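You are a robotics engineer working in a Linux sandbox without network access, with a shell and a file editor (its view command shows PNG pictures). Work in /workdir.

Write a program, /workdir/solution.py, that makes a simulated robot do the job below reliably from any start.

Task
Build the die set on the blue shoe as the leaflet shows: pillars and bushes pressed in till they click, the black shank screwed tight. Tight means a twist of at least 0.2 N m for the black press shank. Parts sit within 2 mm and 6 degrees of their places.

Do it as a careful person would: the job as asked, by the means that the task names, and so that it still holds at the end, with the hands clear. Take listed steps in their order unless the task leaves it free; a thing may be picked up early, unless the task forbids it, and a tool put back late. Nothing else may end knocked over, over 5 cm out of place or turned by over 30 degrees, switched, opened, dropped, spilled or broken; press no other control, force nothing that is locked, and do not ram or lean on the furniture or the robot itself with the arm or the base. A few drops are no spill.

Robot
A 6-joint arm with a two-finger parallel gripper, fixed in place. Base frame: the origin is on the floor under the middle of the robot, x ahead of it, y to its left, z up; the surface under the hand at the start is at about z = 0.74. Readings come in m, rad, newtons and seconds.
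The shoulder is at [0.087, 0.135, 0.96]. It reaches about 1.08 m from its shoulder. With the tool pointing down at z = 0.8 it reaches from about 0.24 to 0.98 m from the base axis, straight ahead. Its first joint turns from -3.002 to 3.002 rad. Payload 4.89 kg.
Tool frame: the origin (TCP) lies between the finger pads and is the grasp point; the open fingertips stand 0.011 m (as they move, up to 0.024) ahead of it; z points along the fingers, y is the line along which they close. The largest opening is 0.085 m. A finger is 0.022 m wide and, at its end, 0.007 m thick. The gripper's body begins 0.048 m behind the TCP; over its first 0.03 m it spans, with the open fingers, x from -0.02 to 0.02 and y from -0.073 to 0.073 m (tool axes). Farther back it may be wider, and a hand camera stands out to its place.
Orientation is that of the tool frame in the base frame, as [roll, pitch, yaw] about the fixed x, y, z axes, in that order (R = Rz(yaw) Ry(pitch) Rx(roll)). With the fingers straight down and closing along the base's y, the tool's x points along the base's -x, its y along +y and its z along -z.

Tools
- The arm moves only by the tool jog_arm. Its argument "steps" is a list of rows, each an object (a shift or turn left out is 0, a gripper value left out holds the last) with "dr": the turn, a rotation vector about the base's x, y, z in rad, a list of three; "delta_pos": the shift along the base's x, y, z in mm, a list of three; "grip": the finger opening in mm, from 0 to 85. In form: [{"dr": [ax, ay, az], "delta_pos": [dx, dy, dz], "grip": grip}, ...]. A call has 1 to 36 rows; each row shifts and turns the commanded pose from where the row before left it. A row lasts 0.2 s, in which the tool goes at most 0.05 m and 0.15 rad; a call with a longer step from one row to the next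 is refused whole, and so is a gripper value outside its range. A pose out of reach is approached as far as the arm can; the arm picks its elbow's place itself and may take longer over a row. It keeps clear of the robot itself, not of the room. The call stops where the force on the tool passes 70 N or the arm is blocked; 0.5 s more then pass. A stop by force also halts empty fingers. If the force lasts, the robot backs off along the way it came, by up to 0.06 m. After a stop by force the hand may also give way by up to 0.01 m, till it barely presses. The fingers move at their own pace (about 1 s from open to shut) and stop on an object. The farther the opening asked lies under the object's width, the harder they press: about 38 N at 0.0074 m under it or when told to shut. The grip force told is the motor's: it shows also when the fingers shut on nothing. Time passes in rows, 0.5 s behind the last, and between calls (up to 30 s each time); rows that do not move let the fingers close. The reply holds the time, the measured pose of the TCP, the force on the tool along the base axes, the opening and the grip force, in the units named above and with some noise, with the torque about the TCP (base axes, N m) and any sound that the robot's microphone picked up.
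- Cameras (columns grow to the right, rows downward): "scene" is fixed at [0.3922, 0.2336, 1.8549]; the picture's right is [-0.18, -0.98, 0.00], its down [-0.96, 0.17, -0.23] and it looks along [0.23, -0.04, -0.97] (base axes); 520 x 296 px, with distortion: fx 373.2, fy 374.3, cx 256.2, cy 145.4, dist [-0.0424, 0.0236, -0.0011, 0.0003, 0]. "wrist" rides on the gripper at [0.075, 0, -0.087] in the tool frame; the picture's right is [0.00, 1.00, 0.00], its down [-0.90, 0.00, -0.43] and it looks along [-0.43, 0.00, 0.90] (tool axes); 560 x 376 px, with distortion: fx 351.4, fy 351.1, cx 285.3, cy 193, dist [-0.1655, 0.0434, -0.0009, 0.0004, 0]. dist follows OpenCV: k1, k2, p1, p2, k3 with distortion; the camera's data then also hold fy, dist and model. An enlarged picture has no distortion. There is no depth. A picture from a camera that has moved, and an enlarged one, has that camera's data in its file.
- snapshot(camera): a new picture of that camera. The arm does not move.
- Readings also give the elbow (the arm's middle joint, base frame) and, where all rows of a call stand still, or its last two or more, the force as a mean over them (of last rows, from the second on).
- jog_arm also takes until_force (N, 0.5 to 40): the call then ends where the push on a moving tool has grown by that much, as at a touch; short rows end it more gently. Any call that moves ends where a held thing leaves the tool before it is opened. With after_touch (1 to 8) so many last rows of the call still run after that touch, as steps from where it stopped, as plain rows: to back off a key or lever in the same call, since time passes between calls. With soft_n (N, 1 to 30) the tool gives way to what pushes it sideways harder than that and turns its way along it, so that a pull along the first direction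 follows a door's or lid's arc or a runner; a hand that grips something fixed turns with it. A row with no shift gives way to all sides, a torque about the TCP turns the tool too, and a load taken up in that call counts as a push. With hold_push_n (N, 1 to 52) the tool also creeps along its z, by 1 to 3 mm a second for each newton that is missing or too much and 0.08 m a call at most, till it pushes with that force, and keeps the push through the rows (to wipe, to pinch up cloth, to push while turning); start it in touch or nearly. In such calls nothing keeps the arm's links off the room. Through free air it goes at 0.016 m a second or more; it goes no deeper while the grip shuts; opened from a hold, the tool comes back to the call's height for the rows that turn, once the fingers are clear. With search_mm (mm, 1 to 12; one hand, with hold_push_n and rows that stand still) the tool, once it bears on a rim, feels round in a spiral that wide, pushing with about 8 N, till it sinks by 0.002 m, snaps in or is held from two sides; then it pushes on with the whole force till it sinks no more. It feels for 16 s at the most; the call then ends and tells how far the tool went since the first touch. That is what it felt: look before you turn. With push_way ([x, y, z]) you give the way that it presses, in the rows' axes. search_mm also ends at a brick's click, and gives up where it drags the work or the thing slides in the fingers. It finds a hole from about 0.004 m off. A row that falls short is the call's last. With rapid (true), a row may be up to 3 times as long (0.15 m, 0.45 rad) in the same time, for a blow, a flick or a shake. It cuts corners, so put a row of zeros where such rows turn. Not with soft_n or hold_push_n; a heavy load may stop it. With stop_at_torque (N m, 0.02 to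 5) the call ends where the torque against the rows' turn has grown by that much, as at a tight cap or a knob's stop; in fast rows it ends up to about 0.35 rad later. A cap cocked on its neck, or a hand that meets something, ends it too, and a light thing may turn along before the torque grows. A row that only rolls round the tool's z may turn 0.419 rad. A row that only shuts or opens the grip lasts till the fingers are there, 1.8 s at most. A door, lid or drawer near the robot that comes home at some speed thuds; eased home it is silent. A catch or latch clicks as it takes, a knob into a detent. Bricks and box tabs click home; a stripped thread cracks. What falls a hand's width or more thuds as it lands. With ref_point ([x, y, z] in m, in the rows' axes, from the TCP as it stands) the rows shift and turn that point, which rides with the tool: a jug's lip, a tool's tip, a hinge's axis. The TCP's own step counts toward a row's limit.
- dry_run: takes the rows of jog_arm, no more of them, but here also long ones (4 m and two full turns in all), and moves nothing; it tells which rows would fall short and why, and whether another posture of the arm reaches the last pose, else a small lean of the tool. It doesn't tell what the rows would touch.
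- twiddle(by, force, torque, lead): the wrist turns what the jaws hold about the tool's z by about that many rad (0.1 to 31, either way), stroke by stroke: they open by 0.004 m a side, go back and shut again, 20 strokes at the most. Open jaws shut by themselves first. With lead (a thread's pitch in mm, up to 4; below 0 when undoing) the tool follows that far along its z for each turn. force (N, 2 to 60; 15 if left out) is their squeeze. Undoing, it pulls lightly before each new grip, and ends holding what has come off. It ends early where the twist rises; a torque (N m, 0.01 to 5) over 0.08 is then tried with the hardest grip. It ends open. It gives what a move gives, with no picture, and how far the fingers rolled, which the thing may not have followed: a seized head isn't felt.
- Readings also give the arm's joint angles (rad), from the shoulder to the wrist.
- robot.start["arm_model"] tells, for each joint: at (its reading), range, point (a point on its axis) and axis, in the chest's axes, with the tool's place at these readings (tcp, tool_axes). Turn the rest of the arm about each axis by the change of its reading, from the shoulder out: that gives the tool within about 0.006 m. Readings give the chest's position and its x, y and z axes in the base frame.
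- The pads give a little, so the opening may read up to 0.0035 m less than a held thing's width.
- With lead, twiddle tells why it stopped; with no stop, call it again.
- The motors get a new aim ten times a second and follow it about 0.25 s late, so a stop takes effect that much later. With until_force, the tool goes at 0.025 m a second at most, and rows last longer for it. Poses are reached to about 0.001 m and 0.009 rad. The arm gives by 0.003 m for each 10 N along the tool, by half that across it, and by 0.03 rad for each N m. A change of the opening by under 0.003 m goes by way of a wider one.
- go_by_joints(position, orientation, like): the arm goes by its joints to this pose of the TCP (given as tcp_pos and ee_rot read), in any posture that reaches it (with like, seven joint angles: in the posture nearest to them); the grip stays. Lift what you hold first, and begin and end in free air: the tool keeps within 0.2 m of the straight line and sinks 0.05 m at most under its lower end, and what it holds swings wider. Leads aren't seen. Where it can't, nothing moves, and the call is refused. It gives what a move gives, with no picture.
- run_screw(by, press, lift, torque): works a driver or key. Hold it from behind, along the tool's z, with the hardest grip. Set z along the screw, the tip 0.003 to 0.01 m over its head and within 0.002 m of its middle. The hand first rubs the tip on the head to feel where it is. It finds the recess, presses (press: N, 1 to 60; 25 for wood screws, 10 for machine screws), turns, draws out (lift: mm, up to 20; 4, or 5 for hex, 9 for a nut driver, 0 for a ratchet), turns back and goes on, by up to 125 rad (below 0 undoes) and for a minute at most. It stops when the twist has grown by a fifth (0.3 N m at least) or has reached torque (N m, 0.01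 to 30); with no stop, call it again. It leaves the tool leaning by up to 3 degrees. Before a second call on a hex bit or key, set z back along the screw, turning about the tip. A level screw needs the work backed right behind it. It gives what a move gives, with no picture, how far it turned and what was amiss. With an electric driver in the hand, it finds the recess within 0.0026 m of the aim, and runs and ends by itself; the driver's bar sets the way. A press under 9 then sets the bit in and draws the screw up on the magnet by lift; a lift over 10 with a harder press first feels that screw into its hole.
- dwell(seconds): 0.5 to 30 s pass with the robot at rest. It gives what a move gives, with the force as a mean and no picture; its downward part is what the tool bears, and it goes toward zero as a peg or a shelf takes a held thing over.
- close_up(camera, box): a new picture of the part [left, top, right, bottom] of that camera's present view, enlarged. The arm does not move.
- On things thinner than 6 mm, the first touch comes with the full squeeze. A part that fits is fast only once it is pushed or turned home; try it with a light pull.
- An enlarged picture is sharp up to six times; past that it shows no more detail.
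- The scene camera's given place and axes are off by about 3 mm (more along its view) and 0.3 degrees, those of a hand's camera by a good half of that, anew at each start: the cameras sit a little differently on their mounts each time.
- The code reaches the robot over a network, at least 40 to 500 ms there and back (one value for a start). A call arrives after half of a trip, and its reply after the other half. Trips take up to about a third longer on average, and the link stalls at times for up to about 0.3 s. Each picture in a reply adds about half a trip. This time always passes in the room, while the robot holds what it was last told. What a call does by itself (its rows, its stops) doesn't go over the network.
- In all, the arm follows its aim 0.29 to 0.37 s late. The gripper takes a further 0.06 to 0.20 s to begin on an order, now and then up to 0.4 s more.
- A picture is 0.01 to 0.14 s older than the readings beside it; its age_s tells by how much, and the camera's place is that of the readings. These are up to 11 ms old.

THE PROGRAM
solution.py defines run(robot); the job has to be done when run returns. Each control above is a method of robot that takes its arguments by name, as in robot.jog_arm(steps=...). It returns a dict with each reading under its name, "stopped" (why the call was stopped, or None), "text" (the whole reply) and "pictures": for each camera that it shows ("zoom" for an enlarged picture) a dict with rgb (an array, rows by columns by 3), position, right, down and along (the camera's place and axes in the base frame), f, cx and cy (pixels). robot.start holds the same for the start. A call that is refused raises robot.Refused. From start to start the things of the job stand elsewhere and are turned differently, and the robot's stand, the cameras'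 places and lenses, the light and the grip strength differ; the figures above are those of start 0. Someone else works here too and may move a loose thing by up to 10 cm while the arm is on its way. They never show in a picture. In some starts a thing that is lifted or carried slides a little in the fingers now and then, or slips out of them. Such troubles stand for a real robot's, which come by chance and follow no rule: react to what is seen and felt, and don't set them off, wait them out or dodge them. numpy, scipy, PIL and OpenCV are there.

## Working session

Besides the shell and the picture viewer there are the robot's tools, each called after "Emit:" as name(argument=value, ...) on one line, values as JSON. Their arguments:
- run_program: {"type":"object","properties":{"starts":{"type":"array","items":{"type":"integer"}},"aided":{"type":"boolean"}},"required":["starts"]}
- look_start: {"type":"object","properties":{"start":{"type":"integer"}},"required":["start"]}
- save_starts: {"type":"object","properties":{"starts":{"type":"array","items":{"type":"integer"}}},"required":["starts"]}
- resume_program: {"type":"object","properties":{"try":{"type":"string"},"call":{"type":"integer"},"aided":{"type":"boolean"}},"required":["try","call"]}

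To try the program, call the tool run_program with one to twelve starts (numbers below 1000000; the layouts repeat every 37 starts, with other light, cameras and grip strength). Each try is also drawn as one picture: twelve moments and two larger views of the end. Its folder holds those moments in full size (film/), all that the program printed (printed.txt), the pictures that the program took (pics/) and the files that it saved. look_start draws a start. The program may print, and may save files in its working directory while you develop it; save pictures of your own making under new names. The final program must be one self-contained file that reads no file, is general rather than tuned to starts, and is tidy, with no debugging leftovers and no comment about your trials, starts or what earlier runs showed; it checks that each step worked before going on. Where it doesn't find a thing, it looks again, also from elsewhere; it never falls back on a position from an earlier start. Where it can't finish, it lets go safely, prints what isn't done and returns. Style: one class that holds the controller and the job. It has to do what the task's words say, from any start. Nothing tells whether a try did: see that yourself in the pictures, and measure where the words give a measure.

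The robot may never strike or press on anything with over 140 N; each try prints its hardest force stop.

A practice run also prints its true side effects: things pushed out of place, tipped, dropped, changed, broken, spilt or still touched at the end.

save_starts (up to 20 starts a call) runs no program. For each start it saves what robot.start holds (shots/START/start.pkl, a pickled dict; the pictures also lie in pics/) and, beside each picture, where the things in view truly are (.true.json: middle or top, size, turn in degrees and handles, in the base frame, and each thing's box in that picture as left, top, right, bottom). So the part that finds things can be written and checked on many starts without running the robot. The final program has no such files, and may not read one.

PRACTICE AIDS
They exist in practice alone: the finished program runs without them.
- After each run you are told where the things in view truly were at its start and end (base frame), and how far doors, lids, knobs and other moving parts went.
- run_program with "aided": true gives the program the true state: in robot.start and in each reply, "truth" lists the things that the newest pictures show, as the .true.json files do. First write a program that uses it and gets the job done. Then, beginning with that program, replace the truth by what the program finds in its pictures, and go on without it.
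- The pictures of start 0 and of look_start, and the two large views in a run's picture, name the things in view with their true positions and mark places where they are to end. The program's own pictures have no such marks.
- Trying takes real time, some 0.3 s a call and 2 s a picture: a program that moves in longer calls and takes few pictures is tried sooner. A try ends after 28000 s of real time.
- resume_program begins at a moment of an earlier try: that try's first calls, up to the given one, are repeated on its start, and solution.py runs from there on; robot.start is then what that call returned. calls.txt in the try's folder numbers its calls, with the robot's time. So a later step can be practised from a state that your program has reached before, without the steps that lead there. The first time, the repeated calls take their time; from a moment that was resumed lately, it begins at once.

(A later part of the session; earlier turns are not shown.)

Emit:
run_program(starts=[74,79,82,86,87,89,91,92,77,18])

```text
start 74: the program ran to its end; ended at 312 s after 199 calls; force stops 0; side effects: none; picture: runs/042_start74/film.png
truly, at the start (base frame, m): blue die shoe middle [0.595, 0.167, 0.751], turned -104.0 degrees; steel dowel middle [0.81, 0.383, 0.772], turned -66.0 degrees; black die plate middle [0.756, 0.198, 0.747], turned 11.0 degrees; brass stripper plate middle [0.484, 0.394, 0.746], turned 42.0 degrees; aluminium top shoe middle [0.562, -0.197, 0.749], turned 115.0 degrees; round die insert middle [0.825, -0.078, 0.747], turned -104.0 degrees; green die spring middle [0.444, 0.497, 0.765], turned -54.0 degrees; headed punch middle [0.472, 0.041, 0.765], turned 124.0 degrees; round die insert middle [0.675, -0.21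, 0.747], turned -166.0 degrees; green die spring middle [0.572, 0.561, 0.765], turned -50.0 degrees; headed punch middle [0.851, -0.154, 0.765], turned -177.0 degrees; guide pillar middle [0.773, 0.468, 0.806], turned -66.0 degrees; guide pillar middle [0.792, 0.426, 0.806], turned -66.0 degrees; bronze guide bush middle [0.575, 0.024, 0.753], turned 80.0 degrees; bronze guide bush middle [0.83, -0.296, 0.753], turned 168.0 degrees; black press shank middle [0.765, 0.088, 0.766], turned 75.0 degrees
truly, at the end (base frame, m): blue die shoe middle [0.595, 0.167, 0.751], turned -104.0 degrees; steel dowel middle [0.81, 0.383, 0.772], turned -66.0 degrees; steel dowel middle [0.828, 0.343, 0.772], turned -66.0 degrees; black die plate middle [0.756, 0.198, 0.747], turned 11.0 degrees; brass stripper plate middle [0.484, 0.394, 0.746], turned 42.0 degrees; aluminium top shoe middle [0.562, -0.197, 0.749], turned 115.0 degrees; round die insert middle [0.825, -0.078, 0.747], turned -104.0 degrees; green die spring middle [0.444, 0.497, 0.765], turned -54.0 degrees; headed punch middle [0.472, 0.041, 0.765], turned 124.0 degrees; round die insert middle [0.675, -0.21, 0.747], turned -166.0 degrees; green die spring middle [0.572, 0.561, 0.765], turned -50.0 degrees; headed punch middle [0.851, -0.154, 0.765], turned -177.0 degrees; guide pillar middle [0.773, 0.468, 0.806], turned -66.0 degrees; guide pillar middle [0.792, 0.426, 0.806], turned -66.0 degrees; bronze guide bush middle [0.575, 0.024, 0.753], turned 80.0 degrees; bronze guide bush middle [0.83, -0.296, 0.753], turned 168.0 degrees
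Stopped: no shoe is to be seen. Not done: pillar, pillar, dowel, dowel, die, insert, insert, stripper, spring, spring, bush, bush, top, punch, punch, shank

start 79: the program ran to its end; ended at 1429 s after 870 calls; force stops 0; side effects: none; picture: runs/042_start79/film.png
truly, at the start (base frame, m): blue die shoe middle [0.647, -0.066, 0.751], turned 23.0 degrees; steel dowel middle [0.877, 0.12, 0.772], turned -77.0 degrees; steel dowel middle [0.887, 0.078, 0.772], turned -77.0 degrees; black die plate middle [0.858, -0.048, 0.747], turned 65.0 degrees; brass stripper plate middle [0.649, 0.293, 0.746], turned 123.0 degrees; aluminium top shoe middle [0.675, -0.274, 0.749], turned -88.0 degrees; round die insert middle [0.793, -0.17, 0.747], turned 109.0 degrees; green die spring middle [0.858, 0.286, 0.765], turned -86.0 degrees; headed punch middle [0.679, -0.404, 0.765], turned -33.0 degrees; round die insert middle [0.632, -0.414, 0.747], turned -173.0 degrees; green die spring middle [0.737, 0.192, 0.765], turned 141.0 degrees; headed punch middle [0.494, -0.222, 0.765], turned 17.0 degrees; guide pillar middle [0.856, 0.21, 0.806], turned -77.0 degrees; guide pillar middle [0.866, 0.165, 0.806], turned -77.0 degrees; bronze guide bush middle [0.907, -0.325, 0.753], turned -147.0 degrees; bronze guide bush middle [0.556, -0.399, 0.753], turned 149.0 degrees
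truly, at the end (base frame, m): blue die shoe middle [0.647, -0.066, 0.751], turned 23.0 degrees; steel dowel middle [0.621, -0.092, 0.772], turned 8.0 degrees; black die plate middle [0.647, -0.066, 0.769], turned 23.0 degrees; brass stripper plate middle [0.647, -0.067, 0.782], turned -157.0 degrees; aluminium top shoe middle [0.647, -0.066, 0.821], turned -157.0 degrees; green die spring middle [0.708, -0.04, 0.787], turned -17.0 degrees; green die spring middle [0.586, -0.092, 0.787], turned 143.0 degrees; guide pillar middle [0.586, -0.091, 0.8], turned -85.0 degrees; guide pillar middle [0.708, -0.04, 0.8], turned -84.0 degrees; bronze guide bush middle [0.708, -0.041, 0.827], turned 160.0 degrees; bronze guide bush middle [0.586, -0.091, 0.827], turned 126.0 degrees; black press shank middle [0.647, -0.066, 0.847], turned -28.0 degrees; inner ring middle [0.677, -0.635, 0.756], turned -90.0 degrees; short beech block middle [0.767, -0.295, 0.754], turned -90.0 degrees
Setback: the dowel stopped 11 mm above its seat.
Setback: the dowel does not sit in its place.
The die set is built.

start 82: the program ran to its end; ended at 1164 s after 786 calls; force stops 0; side effects: none; picture: runs/042_start82/film.png
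truly, at the start (base frame, m): blue die shoe middle [0.762, 0.074, 0.751], turned -175.0 degrees; steel dowel middle [0.832, 0.236, 0.772], turned -115.0 degrees; steel dowel middle [0.813, 0.196, 0.772], turned -115.0 degrees; black die plate middle [0.526, 0.143, 0.747], turned -30.0 degrees; brass stripper plate middle [0.65, 0.293, 0.746], turned -80.0 degrees; aluminium top shoe middle [0.677, -0.158, 0.749], turned -89.0 degrees; round die insert middle [0.508, -0.404, 0.747], turned -9.0 degrees; green die spring middle [0.49, 0.306, 0.765], turned 152.0 degrees; headed punch middle [0.769, -0.466, 0.765], turned -178.0 degrees; round die insert middle [0.863, -0.393, 0.747], turned 96.0 degrees; green die spring middle [0.679, 0.4, 0.765], turned -15.0 degrees; headed punch middle [0.604, -0.03, 0.765], turned -36.0 degrees; guide pillar middle [0.871, 0.319, 0.806], turned -115.0 degrees; guide pillar middle [0.851, 0.277, 0.806], turned -115.0 degrees; bronze guide bush middle [0.665, -0.375, 0.753], turned 53.0 degrees; bronze guide bush middle [0.505, -0.154, 0.753], turned 38.0 degrees
truly, at the end (base frame, m): blue die shoe middle [0.761, 0.074, 0.751], turned -175.0 degrees; steel dowel middle [0.794, 0.091, 0.772], turned 84.0 degrees; black die plate middle [0.761, 0.073, 0.769], turned 5.0 degrees; brass stripper plate middle [0.761, 0.074, 0.782], turned -175.0 degrees; aluminium top shoe middle [0.761, 0.074, 0.821], turned 5.0 degrees; green die spring middle [0.695, 0.068, 0.787], turned 157.0 degrees; guide pillar middle [0.696, 0.068, 0.8], turned -110.0 degrees; bronze guide bush middle [0.696, 0.069, 0.827], turned 147.0 degrees; black press shank middle [0.761, 0.074, 0.847], turned 135.0 degrees
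Setback: the insert has slipped out of the fingers.
Setback: the shank has slipped out of the fingers.
The die set is built.

start 86: the program ran to its end; ended at 1112 s after 691 calls; force stops 0; side effects: none; picture: runs/042_start86/film.png
truly, at the start (base frame, m): blue die shoe middle [0.832, -0.054, 0.751], turned 26.0 degrees; black die plate middle [0.588, 0.065, 0.747], turned -173.0 degrees; brass stripper plate middle [0.695, 0.396, 0.746], turned -141.0 degrees; aluminium top shoe middle [0.617, -0.232, 0.749], turned -133.0 degrees; round die insert middle [0.891, -0.188, 0.747], turned -175.0 degrees; green die spring middle [0.738, 0.064, 0.765], turned 123.0 degrees; headed punch middle [0.96, -0.458, 0.765], turned 14.0 degrees; round die insert middle [0.885, -0.545, 0.747], turned 160.0 degrees; green die spring middle [0.64, 0.284, 0.765], turned 104.0 degrees; headed punch middle [0.937, -0.166, 0.765], turned 86.0 degrees; guide pillar middle [0.915, 0.236, 0.806], turned -81.0 degrees; guide pillar middle [0.922, 0.19, 0.806], turned -81.0 degrees; bronze guide bush middle [0.69, -0.054, 0.753], turned -51.0 degrees; bronze guide bush middle [0.814, -0.506, 0.753], turned -84.0 degrees; black press shank middle [0.78, -0.371, 0.766], turned 83.0 degrees
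truly, at the end (base frame, m): blue die shoe middle [0.832, -0.054, 0.751], turned 26.0 degrees; black die plate middle [0.832, -0.053, 0.769], turned -154.0 degrees; brass stripper plate middle [0.832, -0.053, 0.782], turned -154.0 degrees; aluminium top shoe middle [0.833, -0.054, 0.821], turned -154.0 degrees; green die spring middle [0.892, -0.024, 0.787], turned 117.0 degrees; green die spring middle [0.773, -0.082, 0.787], turned 100.0 degrees; guide pillar middle [0.892, -0.025, 0.8], turned -86.0 degrees; guide pillar middle [0.773, -0.082, 0.8], turned -86.0 degrees; bronze guide bush middle [0.773, -0.082, 0.827], turned -86.0 degrees; bronze guide bush middle [0.892, -0.025, 0.827], turned -118.0 degrees; black press shank middle [0.833, -0.054, 0.847], turned 33.0 degrees
The die set is built.

start 87: the program ran to its end; ended at 1126 s after 745 calls; force stops 0; side effects: none; picture: runs/042_start87/film.png
truly, at the start (base frame, m): blue die shoe middle [0.697, 0.007, 0.751], turned 42.0 degrees; steel dowel middle [0.693, 0.204, 0.772], turned -87.0 degrees; steel dowel middle [0.696, 0.16, 0.772], turned -87.0 degrees; black die plate middle [0.814, 0.212, 0.747], turned 34.0 degrees; brass stripper plate middle [0.576, 0.347, 0.746], turned -111.0 degrees; aluminium top shoe middle [0.57, -0.314, 0.749], turned -161.0 degrees; round die insert middle [0.814, -0.278, 0.747], turned 28.0 degrees; green die spring middle [0.906, 0.442, 0.765], turned -61.0 degrees; headed punch middle [0.742, -0.412, 0.765], turned 10.0 degrees; round die insert middle [0.862, -0.258, 0.747], turned -137.0 degrees; green die spring middle [0.439, 0.211, 0.765], turned -174.0 degrees; headed punch middle [0.688, -0.401, 0.765], turned -7.0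 degrees; guide pillar middle [0.689, 0.296, 0.806], turned -87.0 degrees; guide pillar middle [0.691, 0.25, 0.806], turned -87.0 degrees; bronze guide bush middle [0.821, -0.207, 0.753], turned -141.0 degrees; bronze guide bush middle [0.486, -0.149, 0.753], turned -132.0 degrees
truly, at the end (base frame, m): blue die shoe middle [0.697, 0.007, 0.751], turned 42.0 degrees; steel dowel middle [0.713, 0.04, 0.772], turned -81.0 degrees; black die plate middle [0.697, 0.007, 0.769], turned 42.0 degrees; brass stripper plate middle [0.697, 0.007, 0.782], turned -138.0 degrees; aluminium top shoe middle [0.697, 0.007, 0.821], turned -138.0 degrees; green die spring middle [0.648, -0.037, 0.787], turned -176.0 degrees; guide pillar middle [0.746, 0.051, 0.8], turned -90.0 degrees; guide pillar middle [0.648, -0.037, 0.8], turned -90.0 degrees; bronze guide bush middle [0.746, 0.051, 0.827], turned -114.0 degrees; bronze guide bush middle [0.648, -0.037, 0.827], turned -121.0 degrees; black press shank middle [0.697, 0.007, 0.847], turned 169.0 degrees; drilled beech block middle [0.692, 0.228, 0.754], turned -87.0 degrees; short beech block middle [0.717, -0.195, 0.754], turned -90.0 degrees
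Setback: the die stopped 11 mm above its seat.
The die set is built.

start 89: the program ran to its end; ended at 1191 s after 702 calls; force stops 0; side effects: none; picture: runs/042_start89/film.png
truly, at the start (base frame, m): blue die shoe middle [0.661, -0.033, 0.751], turned -7.0 degrees; steel dowel middle [0.742, 0.132, 0.772], turned -107.0 degrees; steel dowel middle [0.73, 0.09, 0.772], turned -107.0 degrees; black die plate middle [0.658, 0.336, 0.747], turned -80.0 degrees; brass stripper plate middle [0.967, 0.316, 0.746], turned 4.0 degrees; aluminium top shoe middle [0.731, -0.246, 0.749], turned -92.0 degrees; round die insert middle [0.663, -0.351, 0.747], turned 150.0 degrees; green die spring middle [0.869, 0.129, 0.765], turned -9.0 degrees; headed punch middle [0.583, -0.36, 0.765], turned 115.0 degrees; round die insert middle [0.827, -0.48, 0.747], turned 21.0 degrees; green die spring middle [0.856, 0.195, 0.765], turned 166.0 degrees; headed punch middle [0.843, -0.125, 0.765], turned 170.0 degrees; guide pillar middle [0.768, 0.22, 0.806], turned -107.0 degrees; guide pillar middle [0.755, 0.176, 0.806], turned -107.0 degrees; bronze guide bush middle [0.919, -0.574, 0.753], turned -92.0 degrees; bronze guide bush middle [0.751, -0.542, 0.753], turned -151.0 degrees
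truly, at the end (base frame, m): blue die shoe middle [0.661, -0.033, 0.751], turned -7.0 degrees; black die plate middle [0.661, -0.033, 0.769], turned -7.0 degrees; brass stripper plate middle [0.661, -0.033, 0.782], turned -8.0 degrees; aluminium top shoe middle [0.661, -0.033, 0.821], turned -8.0 degrees; green die spring middle [0.595, -0.024, 0.787], turned -14.0 degrees; green die spring middle [0.726, -0.042, 0.787], turned 173.0 degrees; guide pillar middle [0.595, -0.024, 0.8], turned -99.0 degrees; guide pillar middle [0.726, -0.041, 0.8], turned -114.0 degrees; bronze guide bush middle [0.596, -0.024, 0.827], turned 5.0 degrees; bronze guide bush middle [0.726, -0.042, 0.827], turned -69.0 degrees; black press shank middle [0.661, -0.033, 0.847], turned -86.0 degrees; drilled beech block middle [0.749, 0.155, 0.754], turned -107.0 degrees
The die set is built.

start 91: the program ran to its end; ended at 1264 s after 753 calls; force stops 0; side effects: none; picture: runs/042_start91/film.png
truly, at the start (base frame, m): blue die shoe middle [0.733, 0.041, 0.751], turned -82.0 degrees; steel dowel middle [0.868, 0.275, 0.772], turned -73.0 degrees; steel dowel middle [0.881, 0.233, 0.772], turned -73.0 degrees; black die plate middle [0.9, 0.076, 0.747], turned -11.0 degrees; brass stripper plate middle [0.568, 0.096, 0.746], turned 112.0 degrees; aluminium top shoe middle [0.641, -0.146, 0.749], turned -163.0 degrees; round die insert middle [0.562, -0.226, 0.747], turned 74.0 degrees; green die spring middle [0.628, 0.232, 0.765], turned 112.0 degrees; headed punch middle [0.886, -0.095, 0.765], turned -9.0 degrees; round die insert middle [0.647, -0.315, 0.747], turned -51.0 degrees; green die spring middle [0.784, 0.512, 0.765], turned -35.0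 degrees; headed punch middle [0.899, -0.06, 0.765], turned 119.0 degrees; guide pillar middle [0.84, 0.363, 0.806], turned -73.0 degrees; guide pillar middle [0.854, 0.319, 0.806], turned -73.0 degrees; bronze guide bush middle [0.516, -0.24, 0.753], turned 145.0 degrees; bronze guide bush middle [0.922, -0.184, 0.753], turned 33.0 degrees
truly, at the end (base frame, m): blue die shoe middle [0.733, 0.041, 0.751], turned -83.0 degrees; black die plate middle [0.732, 0.041, 0.769], turned -82.0 degrees; brass stripper plate middle [0.733, 0.041, 0.782], turned 98.0 degrees; aluminium top shoe middle [0.641, -0.146, 0.749], turned -163.0 degrees; green die spring middle [0.741, -0.025, 0.787], turned 120.0 degrees; headed punch middle [0.886, -0.095, 0.765], turned -9.0 degrees; green die spring middle [0.752, 0.473, 0.756], turned 17.0 degrees; headed punch middle [0.899, -0.06, 0.765], turned 119.0 degrees; guide pillar middle [0.724, 0.106, 0.8], turned -65.0 degrees; guide pillar middle [0.741, -0.025, 0.8], turned -50.0 degrees; bronze guide bush middle [0.516, -0.24, 0.753], turned 145.0 degrees; bronze guide bush middle [0.922, -0.184, 0.753], turned 33.0 degrees; black press shank middle [0.834, -0.432, 0.766], turned -101.0 degrees
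Setback: the insert has slipped out of the fingers.
Setback: the spring has slipped out of the fingers.
Stopped: no spring is to be seen. Not done: spring, bush, bush, top, punch, punch, shank

start 92: the program ran to its end; ended at 1044 s after 714 calls; force stops 0; side effects: none; picture: runs/042_start92/film.png
truly, at the start (base frame, m): blue die shoe middle [0.817, 0.038, 0.751], turned -124.0 degrees; steel dowel middle [0.78, 0.288, 0.772], turned -66.0 degrees; steel dowel middle [0.798, 0.248, 0.772], turned -66.0 degrees; black die plate middle [0.531, 0.245, 0.747], turned 167.0 degrees; brass stripper plate middle [0.941, 0.296, 0.746], turned 99.0 degrees; aluminium top shoe middle [0.643, -0.064, 0.749], turned -81.0 degrees; round die insert middle [0.576, -0.188, 0.747], turned -69.0 degrees; green die spring middle [0.819, 0.472, 0.765], turned -70.0 degrees; headed punch middle [0.797, -0.421, 0.765], turned -103.0 degrees; round die insert middle [0.87, -0.332, 0.747], turned 138.0 degrees; green die spring middle [0.545, 0.104, 0.765], turned -48.0 degrees; headed punch middle [0.749, -0.37, 0.765], turned -87.0 degrees; guide pillar middle [0.742, 0.372, 0.806], turned -66.0 degrees; guide pillar middle [0.761, 0.33, 0.806], turned -66.0 degrees; bronze guide bush middle [0.975, -0.391, 0.753], turned 118.0 degrees; bronze guide bush middle [0.728, -0.328, 0.753], turned 178.0 degrees
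truly, at the end (base frame, m): blue die shoe middle [0.817, 0.038, 0.751], turned -124.0 degrees; black die plate middle [0.818, 0.038, 0.769], turned -124.0 degrees; brass stripper plate middle [0.818, 0.038, 0.782], turned 56.0 degrees; aluminium top shoe middle [0.818, 0.038, 0.821], turned -124.0 degrees; green die spring middle [0.781, -0.017, 0.787], turned -54.0 degrees; guide pillar middle [0.855, 0.092, 0.8], turned -70.0 degrees; guide pillar middle [0.78, -0.017, 0.8], turned -70.0 degrees; bronze guide bush middle [0.855, 0.092, 0.827], turned 55.0 degrees; bronze guide bush middle [0.78, -0.017, 0.827], turned 113.0 degrees; black press shank middle [0.818, 0.038, 0.847], turned 120.0 degrees; short beech block middle [0.829, -0.193, 0.754], turned -123.0 degrees
The die set is built.

start 77: the program ran to its end; ended at 1222 s after 800 calls; force stops 0; side effects: none; picture: runs/042_start77/film.png
truly, at the start (base frame, m): blue die shoe middle [0.665, 0.127, 0.751], turned 179.0 degrees; steel dowel middle [0.907, 0.176, 0.772], turned -96.0 degrees; steel dowel middle [0.903, 0.132, 0.772], turned -96.0 degrees; black die plate middle [0.829, 0.503, 0.747], turned -97.0 degrees; brass stripper plate middle [0.716, 0.513, 0.746], turned -96.0 degrees; aluminium top shoe middle [0.659, 0.01, 0.749], turned 166.0 degrees; round die insert middle [0.779, -0.29, 0.747], turned -4.0 degrees; green die spring middle [0.653, 0.28, 0.765], turned 43.0 degrees; headed punch middle [0.734, 0.221, 0.765], turned 56.0 degrees; round die insert middle [0.592, -0.079, 0.747], turned -138.0 degrees; green die spring middle [0.564, 0.336, 0.765], turned -60.0 degrees; headed punch middle [0.781, 0.03, 0.765], turned 84.0 degrees; guide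 pillar middle [0.916, 0.268, 0.806], turned -96.0 degrees; guide pillar middle [0.912, 0.222, 0.806], turned -96.0 degrees; bronze guide bush middle [0.874, -0.004, 0.753], turned 37.0 degrees; bronze guide bush middle [0.975, -0.099, 0.753], turned -75.0 degrees
truly, at the end (base frame, m): blue die shoe middle [0.665, 0.127, 0.751], turned 179.0 degrees; black die plate middle [0.664, 0.127, 0.769], turned 179.0 degrees; brass stripper plate middle [0.665, 0.127, 0.782], turned 179.0 degrees; aluminium top shoe middle [0.665, 0.127, 0.821], turned 178.0 degrees; green die spring middle [0.599, 0.128, 0.787], turned 41.0 degrees; green die spring middle [0.731, 0.125, 0.787], turned -61.0 degrees; guide pillar middle [0.599, 0.128, 0.8], turned -97.0 degrees; guide pillar middle [0.731, 0.125, 0.8], turned -97.0 degrees; bronze guide bush middle [0.731, 0.125, 0.827], turned 51.0 degrees; bronze guide bush middle [0.599, 0.128, 0.827], turned -104.0 degrees; black press shank middle [0.665, 0.127, 0.847], turned 43.0 degrees
Setback: the bush has been moved.
Setback: the bush is not where it was seen.
The die set is built.

start 18: the program ran to its end; ended at 1329 s after 767 calls; force stops 0; side effects: none; picture: runs/042_start18/film.png
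truly, at the start (base frame, m): blue die shoe middle [0.817, 0.037, 0.751], turned -124.0 degrees; steel dowel middle [0.78, 0.288, 0.772], turned -66.0 degrees; steel dowel middle [0.798, 0.248, 0.772], turned -66.0 degrees; black die plate middle [0.531, 0.245, 0.747], turned 167.0 degrees; brass stripper plate middle [0.941, 0.296, 0.746], turned 99.0 degrees; aluminium top shoe middle [0.643, -0.064, 0.749], turned -81.0 degrees; round die insert middle [0.576, -0.188, 0.747], turned -69.0 degrees; green die spring middle [0.819, 0.471, 0.765], turned -70.0 degrees; headed punch middle [0.797, -0.421, 0.765], turned -103.0 degrees; round die insert middle [0.869, -0.333, 0.747], turned 138.0 degrees; green die spring middle [0.545, 0.104, 0.765], turned -49.0 degrees; headed punch middle [0.749, -0.37, 0.765], turned -87.0 degrees; guide pillar middle [0.742, 0.372, 0.806], turned -66.0 degrees; guide pillar middle [0.761, 0.33, 0.806], turned -66.0 degrees; bronze guide bush middle [0.975, -0.392, 0.753], turned 118.0 degrees; bronze guide bush middle [0.728, -0.329, 0.753], turned 178.0 degrees
truly, at the end (base frame, m): blue die shoe middle [0.818, 0.037, 0.751], turned -124.0 degrees; steel dowel middle [0.81, 0.001, 0.772], turned 35.0 degrees; black die plate middle [0.817, 0.037, 0.769], turned 56.0 degrees; brass stripper plate middle [0.817, 0.037, 0.782], turned 56.0 degrees; aluminium top shoe middle [0.818, 0.037, 0.821], turned -124.0 degrees; headed punch middle [0.826, 0.049, 0.804], turned -117.0 degrees; green die spring middle [0.781, -0.017, 0.787], turned -53.0 degrees; headed punch middle [0.809, 0.026, 0.804], turned -94.0 degrees; guide pillar middle [0.855, 0.092, 0.8], turned -73.0 degrees; guide pillar middle [0.78, -0.017, 0.8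], turned -71.0 degrees; bronze guide bush middle [0.855, 0.092, 0.827], turned 55.0 degrees; bronze guide bush middle [0.78, -0.017, 0.827], turned 113.0 degrees; black press shank middle [0.818, 0.037, 0.847], turned 117.0 degrees; drilled beech block middle [0.77, 0.31, 0.754], turned -66.0 degrees
Setback: the die has slipped out of the fingers.
The die set is built.
```

```bash
cd /workdir; ./lg 042_start74 190 | head -30; ls runs/042_start74 | head -40; echo; ./lg 042_start91 170 | awk '/gripped/{l=$0} /spring has slipped/{f=1; print l} f' | grep -v "  lead" | head -70
```

```text
  45.9 c5   other shoe [594.5 166.4 740. ] 0.46 
  95.5 c12   other shoe [594.2 166.8 740. ] 0.49 
 149.8 c19   other shoe [594.4 166.4 740. ] 0.46 
 197.3 c25   other shoe [594.2 166.9 740. ] 0.47 
 251.3 c32   other shoe [594.4 166.5 740. ] 0.48 
 300.8 c39   other shoe [594.2 166.9 740. ] 0.49 
calls.txt
film
film.png
log.txt
pics
printed.txt
solution.py

 541.2 c65 gripped [784.  511.3 791.2] [0.1 0.2 0. ] [-0.02, 0.02, 0.02] open 31.8 41.30 
 547.2 c66 SETBACK the spring has slipped out of the fingers 
 551.0 c67 examine spring [751.7 238.1] rest 0.01 [773.2 246.7 755.9] 90.00 
 551.0 c71 examine spring [751.7 238.1] lean -0.02 [774.4 255.6 764. ] 69.12 
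 597.2 c78 MISSING ['spring'] 
 612.6 c81 examine spring [751.7 238.1] rest 0.01 [767.4 227.9 755.9] 90.00 
 612.6 c84 examine spring [751.7 238.1] lean -0.02 [775.1 215.7 764.4] 66.59 
 621.6 c85 examine spring [751.7 203.1] rest 0.02 [753.6 188.7 755.9] 90.00 
 621.6 c88 examine spring [751.7 203.1] lean -0.02 [752.  181.  764.6] 67.85 
 629.4 c89 examine spring [716.7 238.1] rest 0.02 [715.2 221.2 755.9] 90.00 
 629.4 c93 examine spring [716.7 238.1] lean -0.02 [714.9 216.3 764.4] 72.02 
 671.4 c99 MISSING ['spring'] 
 685.2 c102 examine spring [751.7 238.1] rest 0.01 [753.1 215.2 755.9] 90.00 
 685.2 c105 examine spring [751.7 238.1] lean -0.03 [772.9 215.4 763.5] 69.47 
 693.4 c106 examine spring [751.7 203.1] rest 0.02 [755.1 183.7 755.9] 90.00 
 693.4 c110 examine spring [751.7 203.1] lean -0.02 [728.  179.3 762.2] 71.70 
 702.3 c111 examine spring [716.7 238.1] rest 0.02 [715.4 221.3 755.9] 90.00 
 702.3 c115 examine spring [716.7 238.1] lean -0.01 [707.4 215.9 763.9] 68.13 
 711.0 c116 examine spring [751.7 273.1] rest 0.02 [754.5 253.5 755.9] 90.00 
 711.0 c120 examine spring [751.7 273.1] lean -0.03 [774.5 250.6 762.4] 75.50 
 719.8 c121 examine spring [786.7 238.1] rest 0.04 [808.2 260.  755.9] 90.00 
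 719.8 c125 examine spring [786.7 238.1] lean -0.02 [763.8 217.6 764.7] 67.56 
 728.2 c126 examine spring [716.7 203.1] rest 0.03 [714.  183.5 755.9] 90.00 
 728.2 c129 examine spring [716.7 203.1] lean -0.01 [738.9 179.7 766.2] 60.07 
 776.7 c136 MISSING ['spring'] 
 791.7 c140 examine spring [751.7 238.1] rest 0.01 [765.5 225.4 755.9] 90.00 
 791.7 c144 examine spring [751.7 238.1] lean -0.03 [774.5 215.4 763.7] 68.20 
 800.3 c145 examine spring [751.7 203.1] rest 0.02 [745.1 178.9 755.9] 90.00 
 800.3 c148 examine spring [751.7 203.1] lean -0.02 [750.  181.2 764.1] 68.40 
 808.5 c149 examine spring [716.7 238.1] rest 0.02 [714.7 223.4 755.9] 90.00 
 808.5 c153 examine spring [716.7 238.1] lean -0.01 [707.5 214.9 762.9] 66.18 
 817.2 c154 examine spring [751.7 273.1] rest 0.02 [754.5 252.9 755.9] 90.00 
 817.2 c157 examine spring [751.7 273.1] lean -0.03 [774.6 250.  764. ] 65.99 
 825.4 c158 examine spring [786.7 238.1] rest 0.05 [809.6 258.8 755.9] 90.00 
 825.4 c162 examine spring [786.7 238.1] lean -0.02 [806.6 215.7 759. ] 75.56 
 834.0 c163 examine spring [716.7 203.1] rest 0.03 [714.1 184.3 755.9] 90.00 
 834.0 c166 examine spring [716.7 203.1] lean -0.02 [738.8 179.4 766.7] 63.38 
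 842.4 c167 examine spring [716.7 273.1] rest 0.02 [714.6 256.2 755.9] 90.00 
 842.4 c171 examine spring [716.7 273.1] lean -0.02 [714.5 250.9 761.7] 71.61 
 851.8 c172 examine spring [786.7 203.1] rest 0.03 [793.7 186.8 755.9] 90.00 
 851.8 c176 examine spring [786.7 203.1] lean -0.02 [762.6 182.3 765.2] 69.10 
 860.6 c177 examine spring [786.7 273.1] rest 0.05 [810.6 267.7 755.9] 90.00 
 860.6 c181 examine spring [786.7 273.1] lean 0.02 [810.8 292.2 758.2] 77.76 
 867.7 c181 seated spring [-0.5  0.2 46.4  0.   0.3 -0. ] 0.19 d052
 870.5 c182 seated spring [ 0.  -0.1 29.6  0.   0.4 -0.1] 0.13 d053
 909.1 c188 MISSING ['spring'] 
 924.4 c191 examine spring [376.  364.6] rest 0.11 [395.6 365.8 755.9] 90.00 
 924.4 c195 examine spring [376.  364.6] lean 0.09 [392.5 373.3 768.2] 62.52 
 938.5 c196 examine spring [ 773.8 -586.3] rest 0.15 [ 791.8 -569.9  755.9] 90.00 
 938.5 c200 examine spring [ 773.8 -586.3] lean 0.14 [ 790.4 -583.3  757.4] 91.58 
 949.5 c201 examine spring [ 578.5 -154.5] rest 0.14 [ 576.1 -151.9  755.9] 90.00 
 949.5 c207 examine spring [ 578.5 -154.5] lean 0.14 [ 579.1 -152.3  755. ] 96.98 
 999.6 c213 MISSING ['spring'] 
1012.0 c217 examine spring [ 706.8 -122.6] rest 0.10 [ 696.7 -116.8  755.9] 90.00 
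1012.0 c223 examine spring [ 706.8 -122.6] lean 0.11 [ 706.7 -121.9  759.5] 78.16 
1024.7 c224 examine spring [ 583.6 -172.5] rest 0.08 [ 573.8 -166.1  755.9] 90.00 
1024.7 c230 examine spring [ 583.6 -172.5] lean 0.15 [ 573.1 -164.1  753.6] 83.63 
1043.5 c232 examine spring [728.   68.6] rest 0.05 [720.5  50.1 791.9] 90.00 
1043.5 c242 examine spring [728.   68.6] lean 0.07 [732.6  49.6 812.4] 66.55 
1064.2 c243 examine spring [ 768.3 -583. ] rest 0.16 [ 784.5 -582.5  755.9] 90.00 
1064.2 c246 examine spring [ 768.3 -583. ] lean 0.15 [ 790.6 -584.8  755.3] 90.27 
1074.5 c247 examine spring [ 799.3 -152.9] rest 0.10 [ 797.3 -153.3  783.9] 90.00 
1074.5 c252 examine spring [ 799.3 -152.9] lean 0.13 [ 805.4 -156.6  787.1] 76.80 
1085.6 c253 examine spring [690.3  51.1] rest 0.18 [697.2  31.  777.9] 90.00 
1085.6 c263 examine spring [690.3  51.1] lean 0.18 [702.9  38.7 782.8] 76.06 
1132.2 c269 MISSING ['spring'] 
1146.1 c271 examine spring [386.8 362. ] rest 0.14 [406.7 369.9 755.9] 90.00 
1146.1 c274 examine spring [386.8 362. ] lean 0.11 [406.8 369.8 755.8] 78.51 
1155.1 c275 examine spring [404.  150.5] rest 0.09 [406.2 167.  755.9] 90.00 
1155.1 c279 examine spring [404.  150.5] lean 0.14 [404.1 168.4 763.8] 81.76 
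```

```bash
cd /workdir && ./lg 042_start91 170 | awk '$1>525 && $1<625' ; ls runs/042_start91 | grep map; ls runs/042_start91/pics | wc -l; ls runs/042_start91/pics | head -5; awk '$2>540 && $2<600' runs/042_start91/calls.txt | tr '\n' ';'
```

```text
 529.9 c65 measure spring [ 0.6  0.4 -0.  -0. ] 0.46 d049
 541.2 c65 gripped [784.  511.3 791.2] [0.1 0.2 0. ] [-0.02, 0.02, 0.02] open 31.8 41.30 
 541.2 c65 measure spring [ 0.5  0.9 -0.  -0. ] 0.34 d050
 541.2 c65 ref [-2.1  3.1 26.1] 0.34 0.45 hold [ 1.  23.4 99.3] 
 543.3 c66 hold spring [ -1.    0.9 -11.1] 0.38 0.49 d051
 547.2 c66 HEARD heard: thud 
 547.2 c66 hindered [750.9 237.1 889.1] [-0.3 -1.4  0.5] [0.11, 0.04, -0.03] open 0.0 23.90 heard: thud stopped in row 11: the held thing left the tool; the commanded pos
 547.2 c66 SETBACK the spring has slipped out of the fingers 
 551.0 c67 examine spring [751.7 238.1] rest 0.01 [773.2 246.7 755.9] 90.00 
 551.0 c71 examine spring [751.7 238.1] lean -0.02 [774.4 255.6 764. ] 69.12 
 597.2 c78 MISSING ['spring'] 
 597.2 c80   lead [751.7 238.1] 0.30 
 597.2 c80   lead [751.7 203.1] 0.27 
 597.2 c80   lead [716.7 238.1] 0.26 
 597.2 c80   lead [751.7 273.1] 0.26 
 597.2 c80   lead [786.7 238.1] 0.26 
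 612.6 c81 examine spring [751.7 238.1] rest 0.01 [767.4 227.9 755.9] 90.00 
 612.6 c84 examine spring [751.7 238.1] lean -0.02 [775.1 215.7 764.4] 66.59 
 621.6 c85 examine spring [751.7 203.1] rest 0.02 [753.6 188.7 755.9] 90.00 
 621.6 c88 examine spring [751.7 203.1] lean -0.02 [752.  181.  764.6] 67.85 
map1.png
map2.png
map3.png
map4.png
map5.png
map6.png
map7.png
map8.png
616
000_scene.json
000_scene.png
000_wrist.json
000_wrist.png
002_wrist.json
397 541.2 s jog_arm;398 541.3 s close_up;399 543.3 s jog_arm;400 543.4 s close_up;401 547.2 s jog_arm;402 548.6 s jog_arm;403 548.7 s close_up;404 551.0 s jog_arm;405 551.0 s close_up;406 558.5 s jog_arm;407 558.6 s snapshot;408 561.0 s jog_arm;409 561.1 s snapshot;410 563.2 s jog_arm;411 563.3 s snapshot;412 565.3 s jog_arm;413 565.4 s snapshot;414 567.5 s jog_arm;415 567.6 s snapshot;416 569.6 s jog_arm;417 569.7 s snapshot;418 571.9 s jog_arm;419 572.0 s snapshot;420 574.1 s jog_arm;421 574.2 s snapshot;422 576.2 s jog_arm;423 576.3 s snapshot;424 578.3 s jog_arm;425 578.5 s snapshot;426 580.5 s jog_arm;427 580.6 s snapshot;428 583.0 s jog_arm;429 583.1 s snapshot;430 585.2 s jog_arm;431 585.3 s snapshot;432 587.7 s jog_arm;433 587.8 s snapshot;434 589.9 s jog_arm;435 590.0 s snapshot;436 592.9 s jog_arm;437 593.0 s snapshot;438 595.1 s jog_arm;439 595.2 s snapshot;440 597.2 s jog_arm;441 597.3 s snapshot;
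```

```bash
cd /workdir && ls runs/042_start74/pics | head -50 | tr '\n' ' '
```

```text
000_scene.json 000_scene.png 000_wrist.json 000_wrist.png 002_wrist.json 002_wrist.png 005_wrist.json 005_wrist.png 007_wrist.json 007_wrist.png 009_wrist.json 009_wrist.png 012_wrist.json 012_wrist.png 014_wrist.json 014_wrist.png 016_wrist.json 016_wrist.png 019_wrist.json 019_wrist.png 021_wrist.json 021_wrist.png 024_wrist.json 024_wrist.png 026_wrist.json 026_wrist.png 029_wrist.json 029_wrist.png 031_wrist.json 031_wrist.png 034_wrist.json 034_wrist.png 036_wrist.json 036_wrist.png 038_wrist.json 038_wrist.png 041_wrist.json 041_wrist.png 043_wrist.json 043_wrist.png 046_wrist.json 046_wrist.png 048_wrist.json 048_wrist.png 051_wrist.json 051_wrist.png 053_wrist.json 053_wrist.png 056_wrist.json 056_wrist.png 
```

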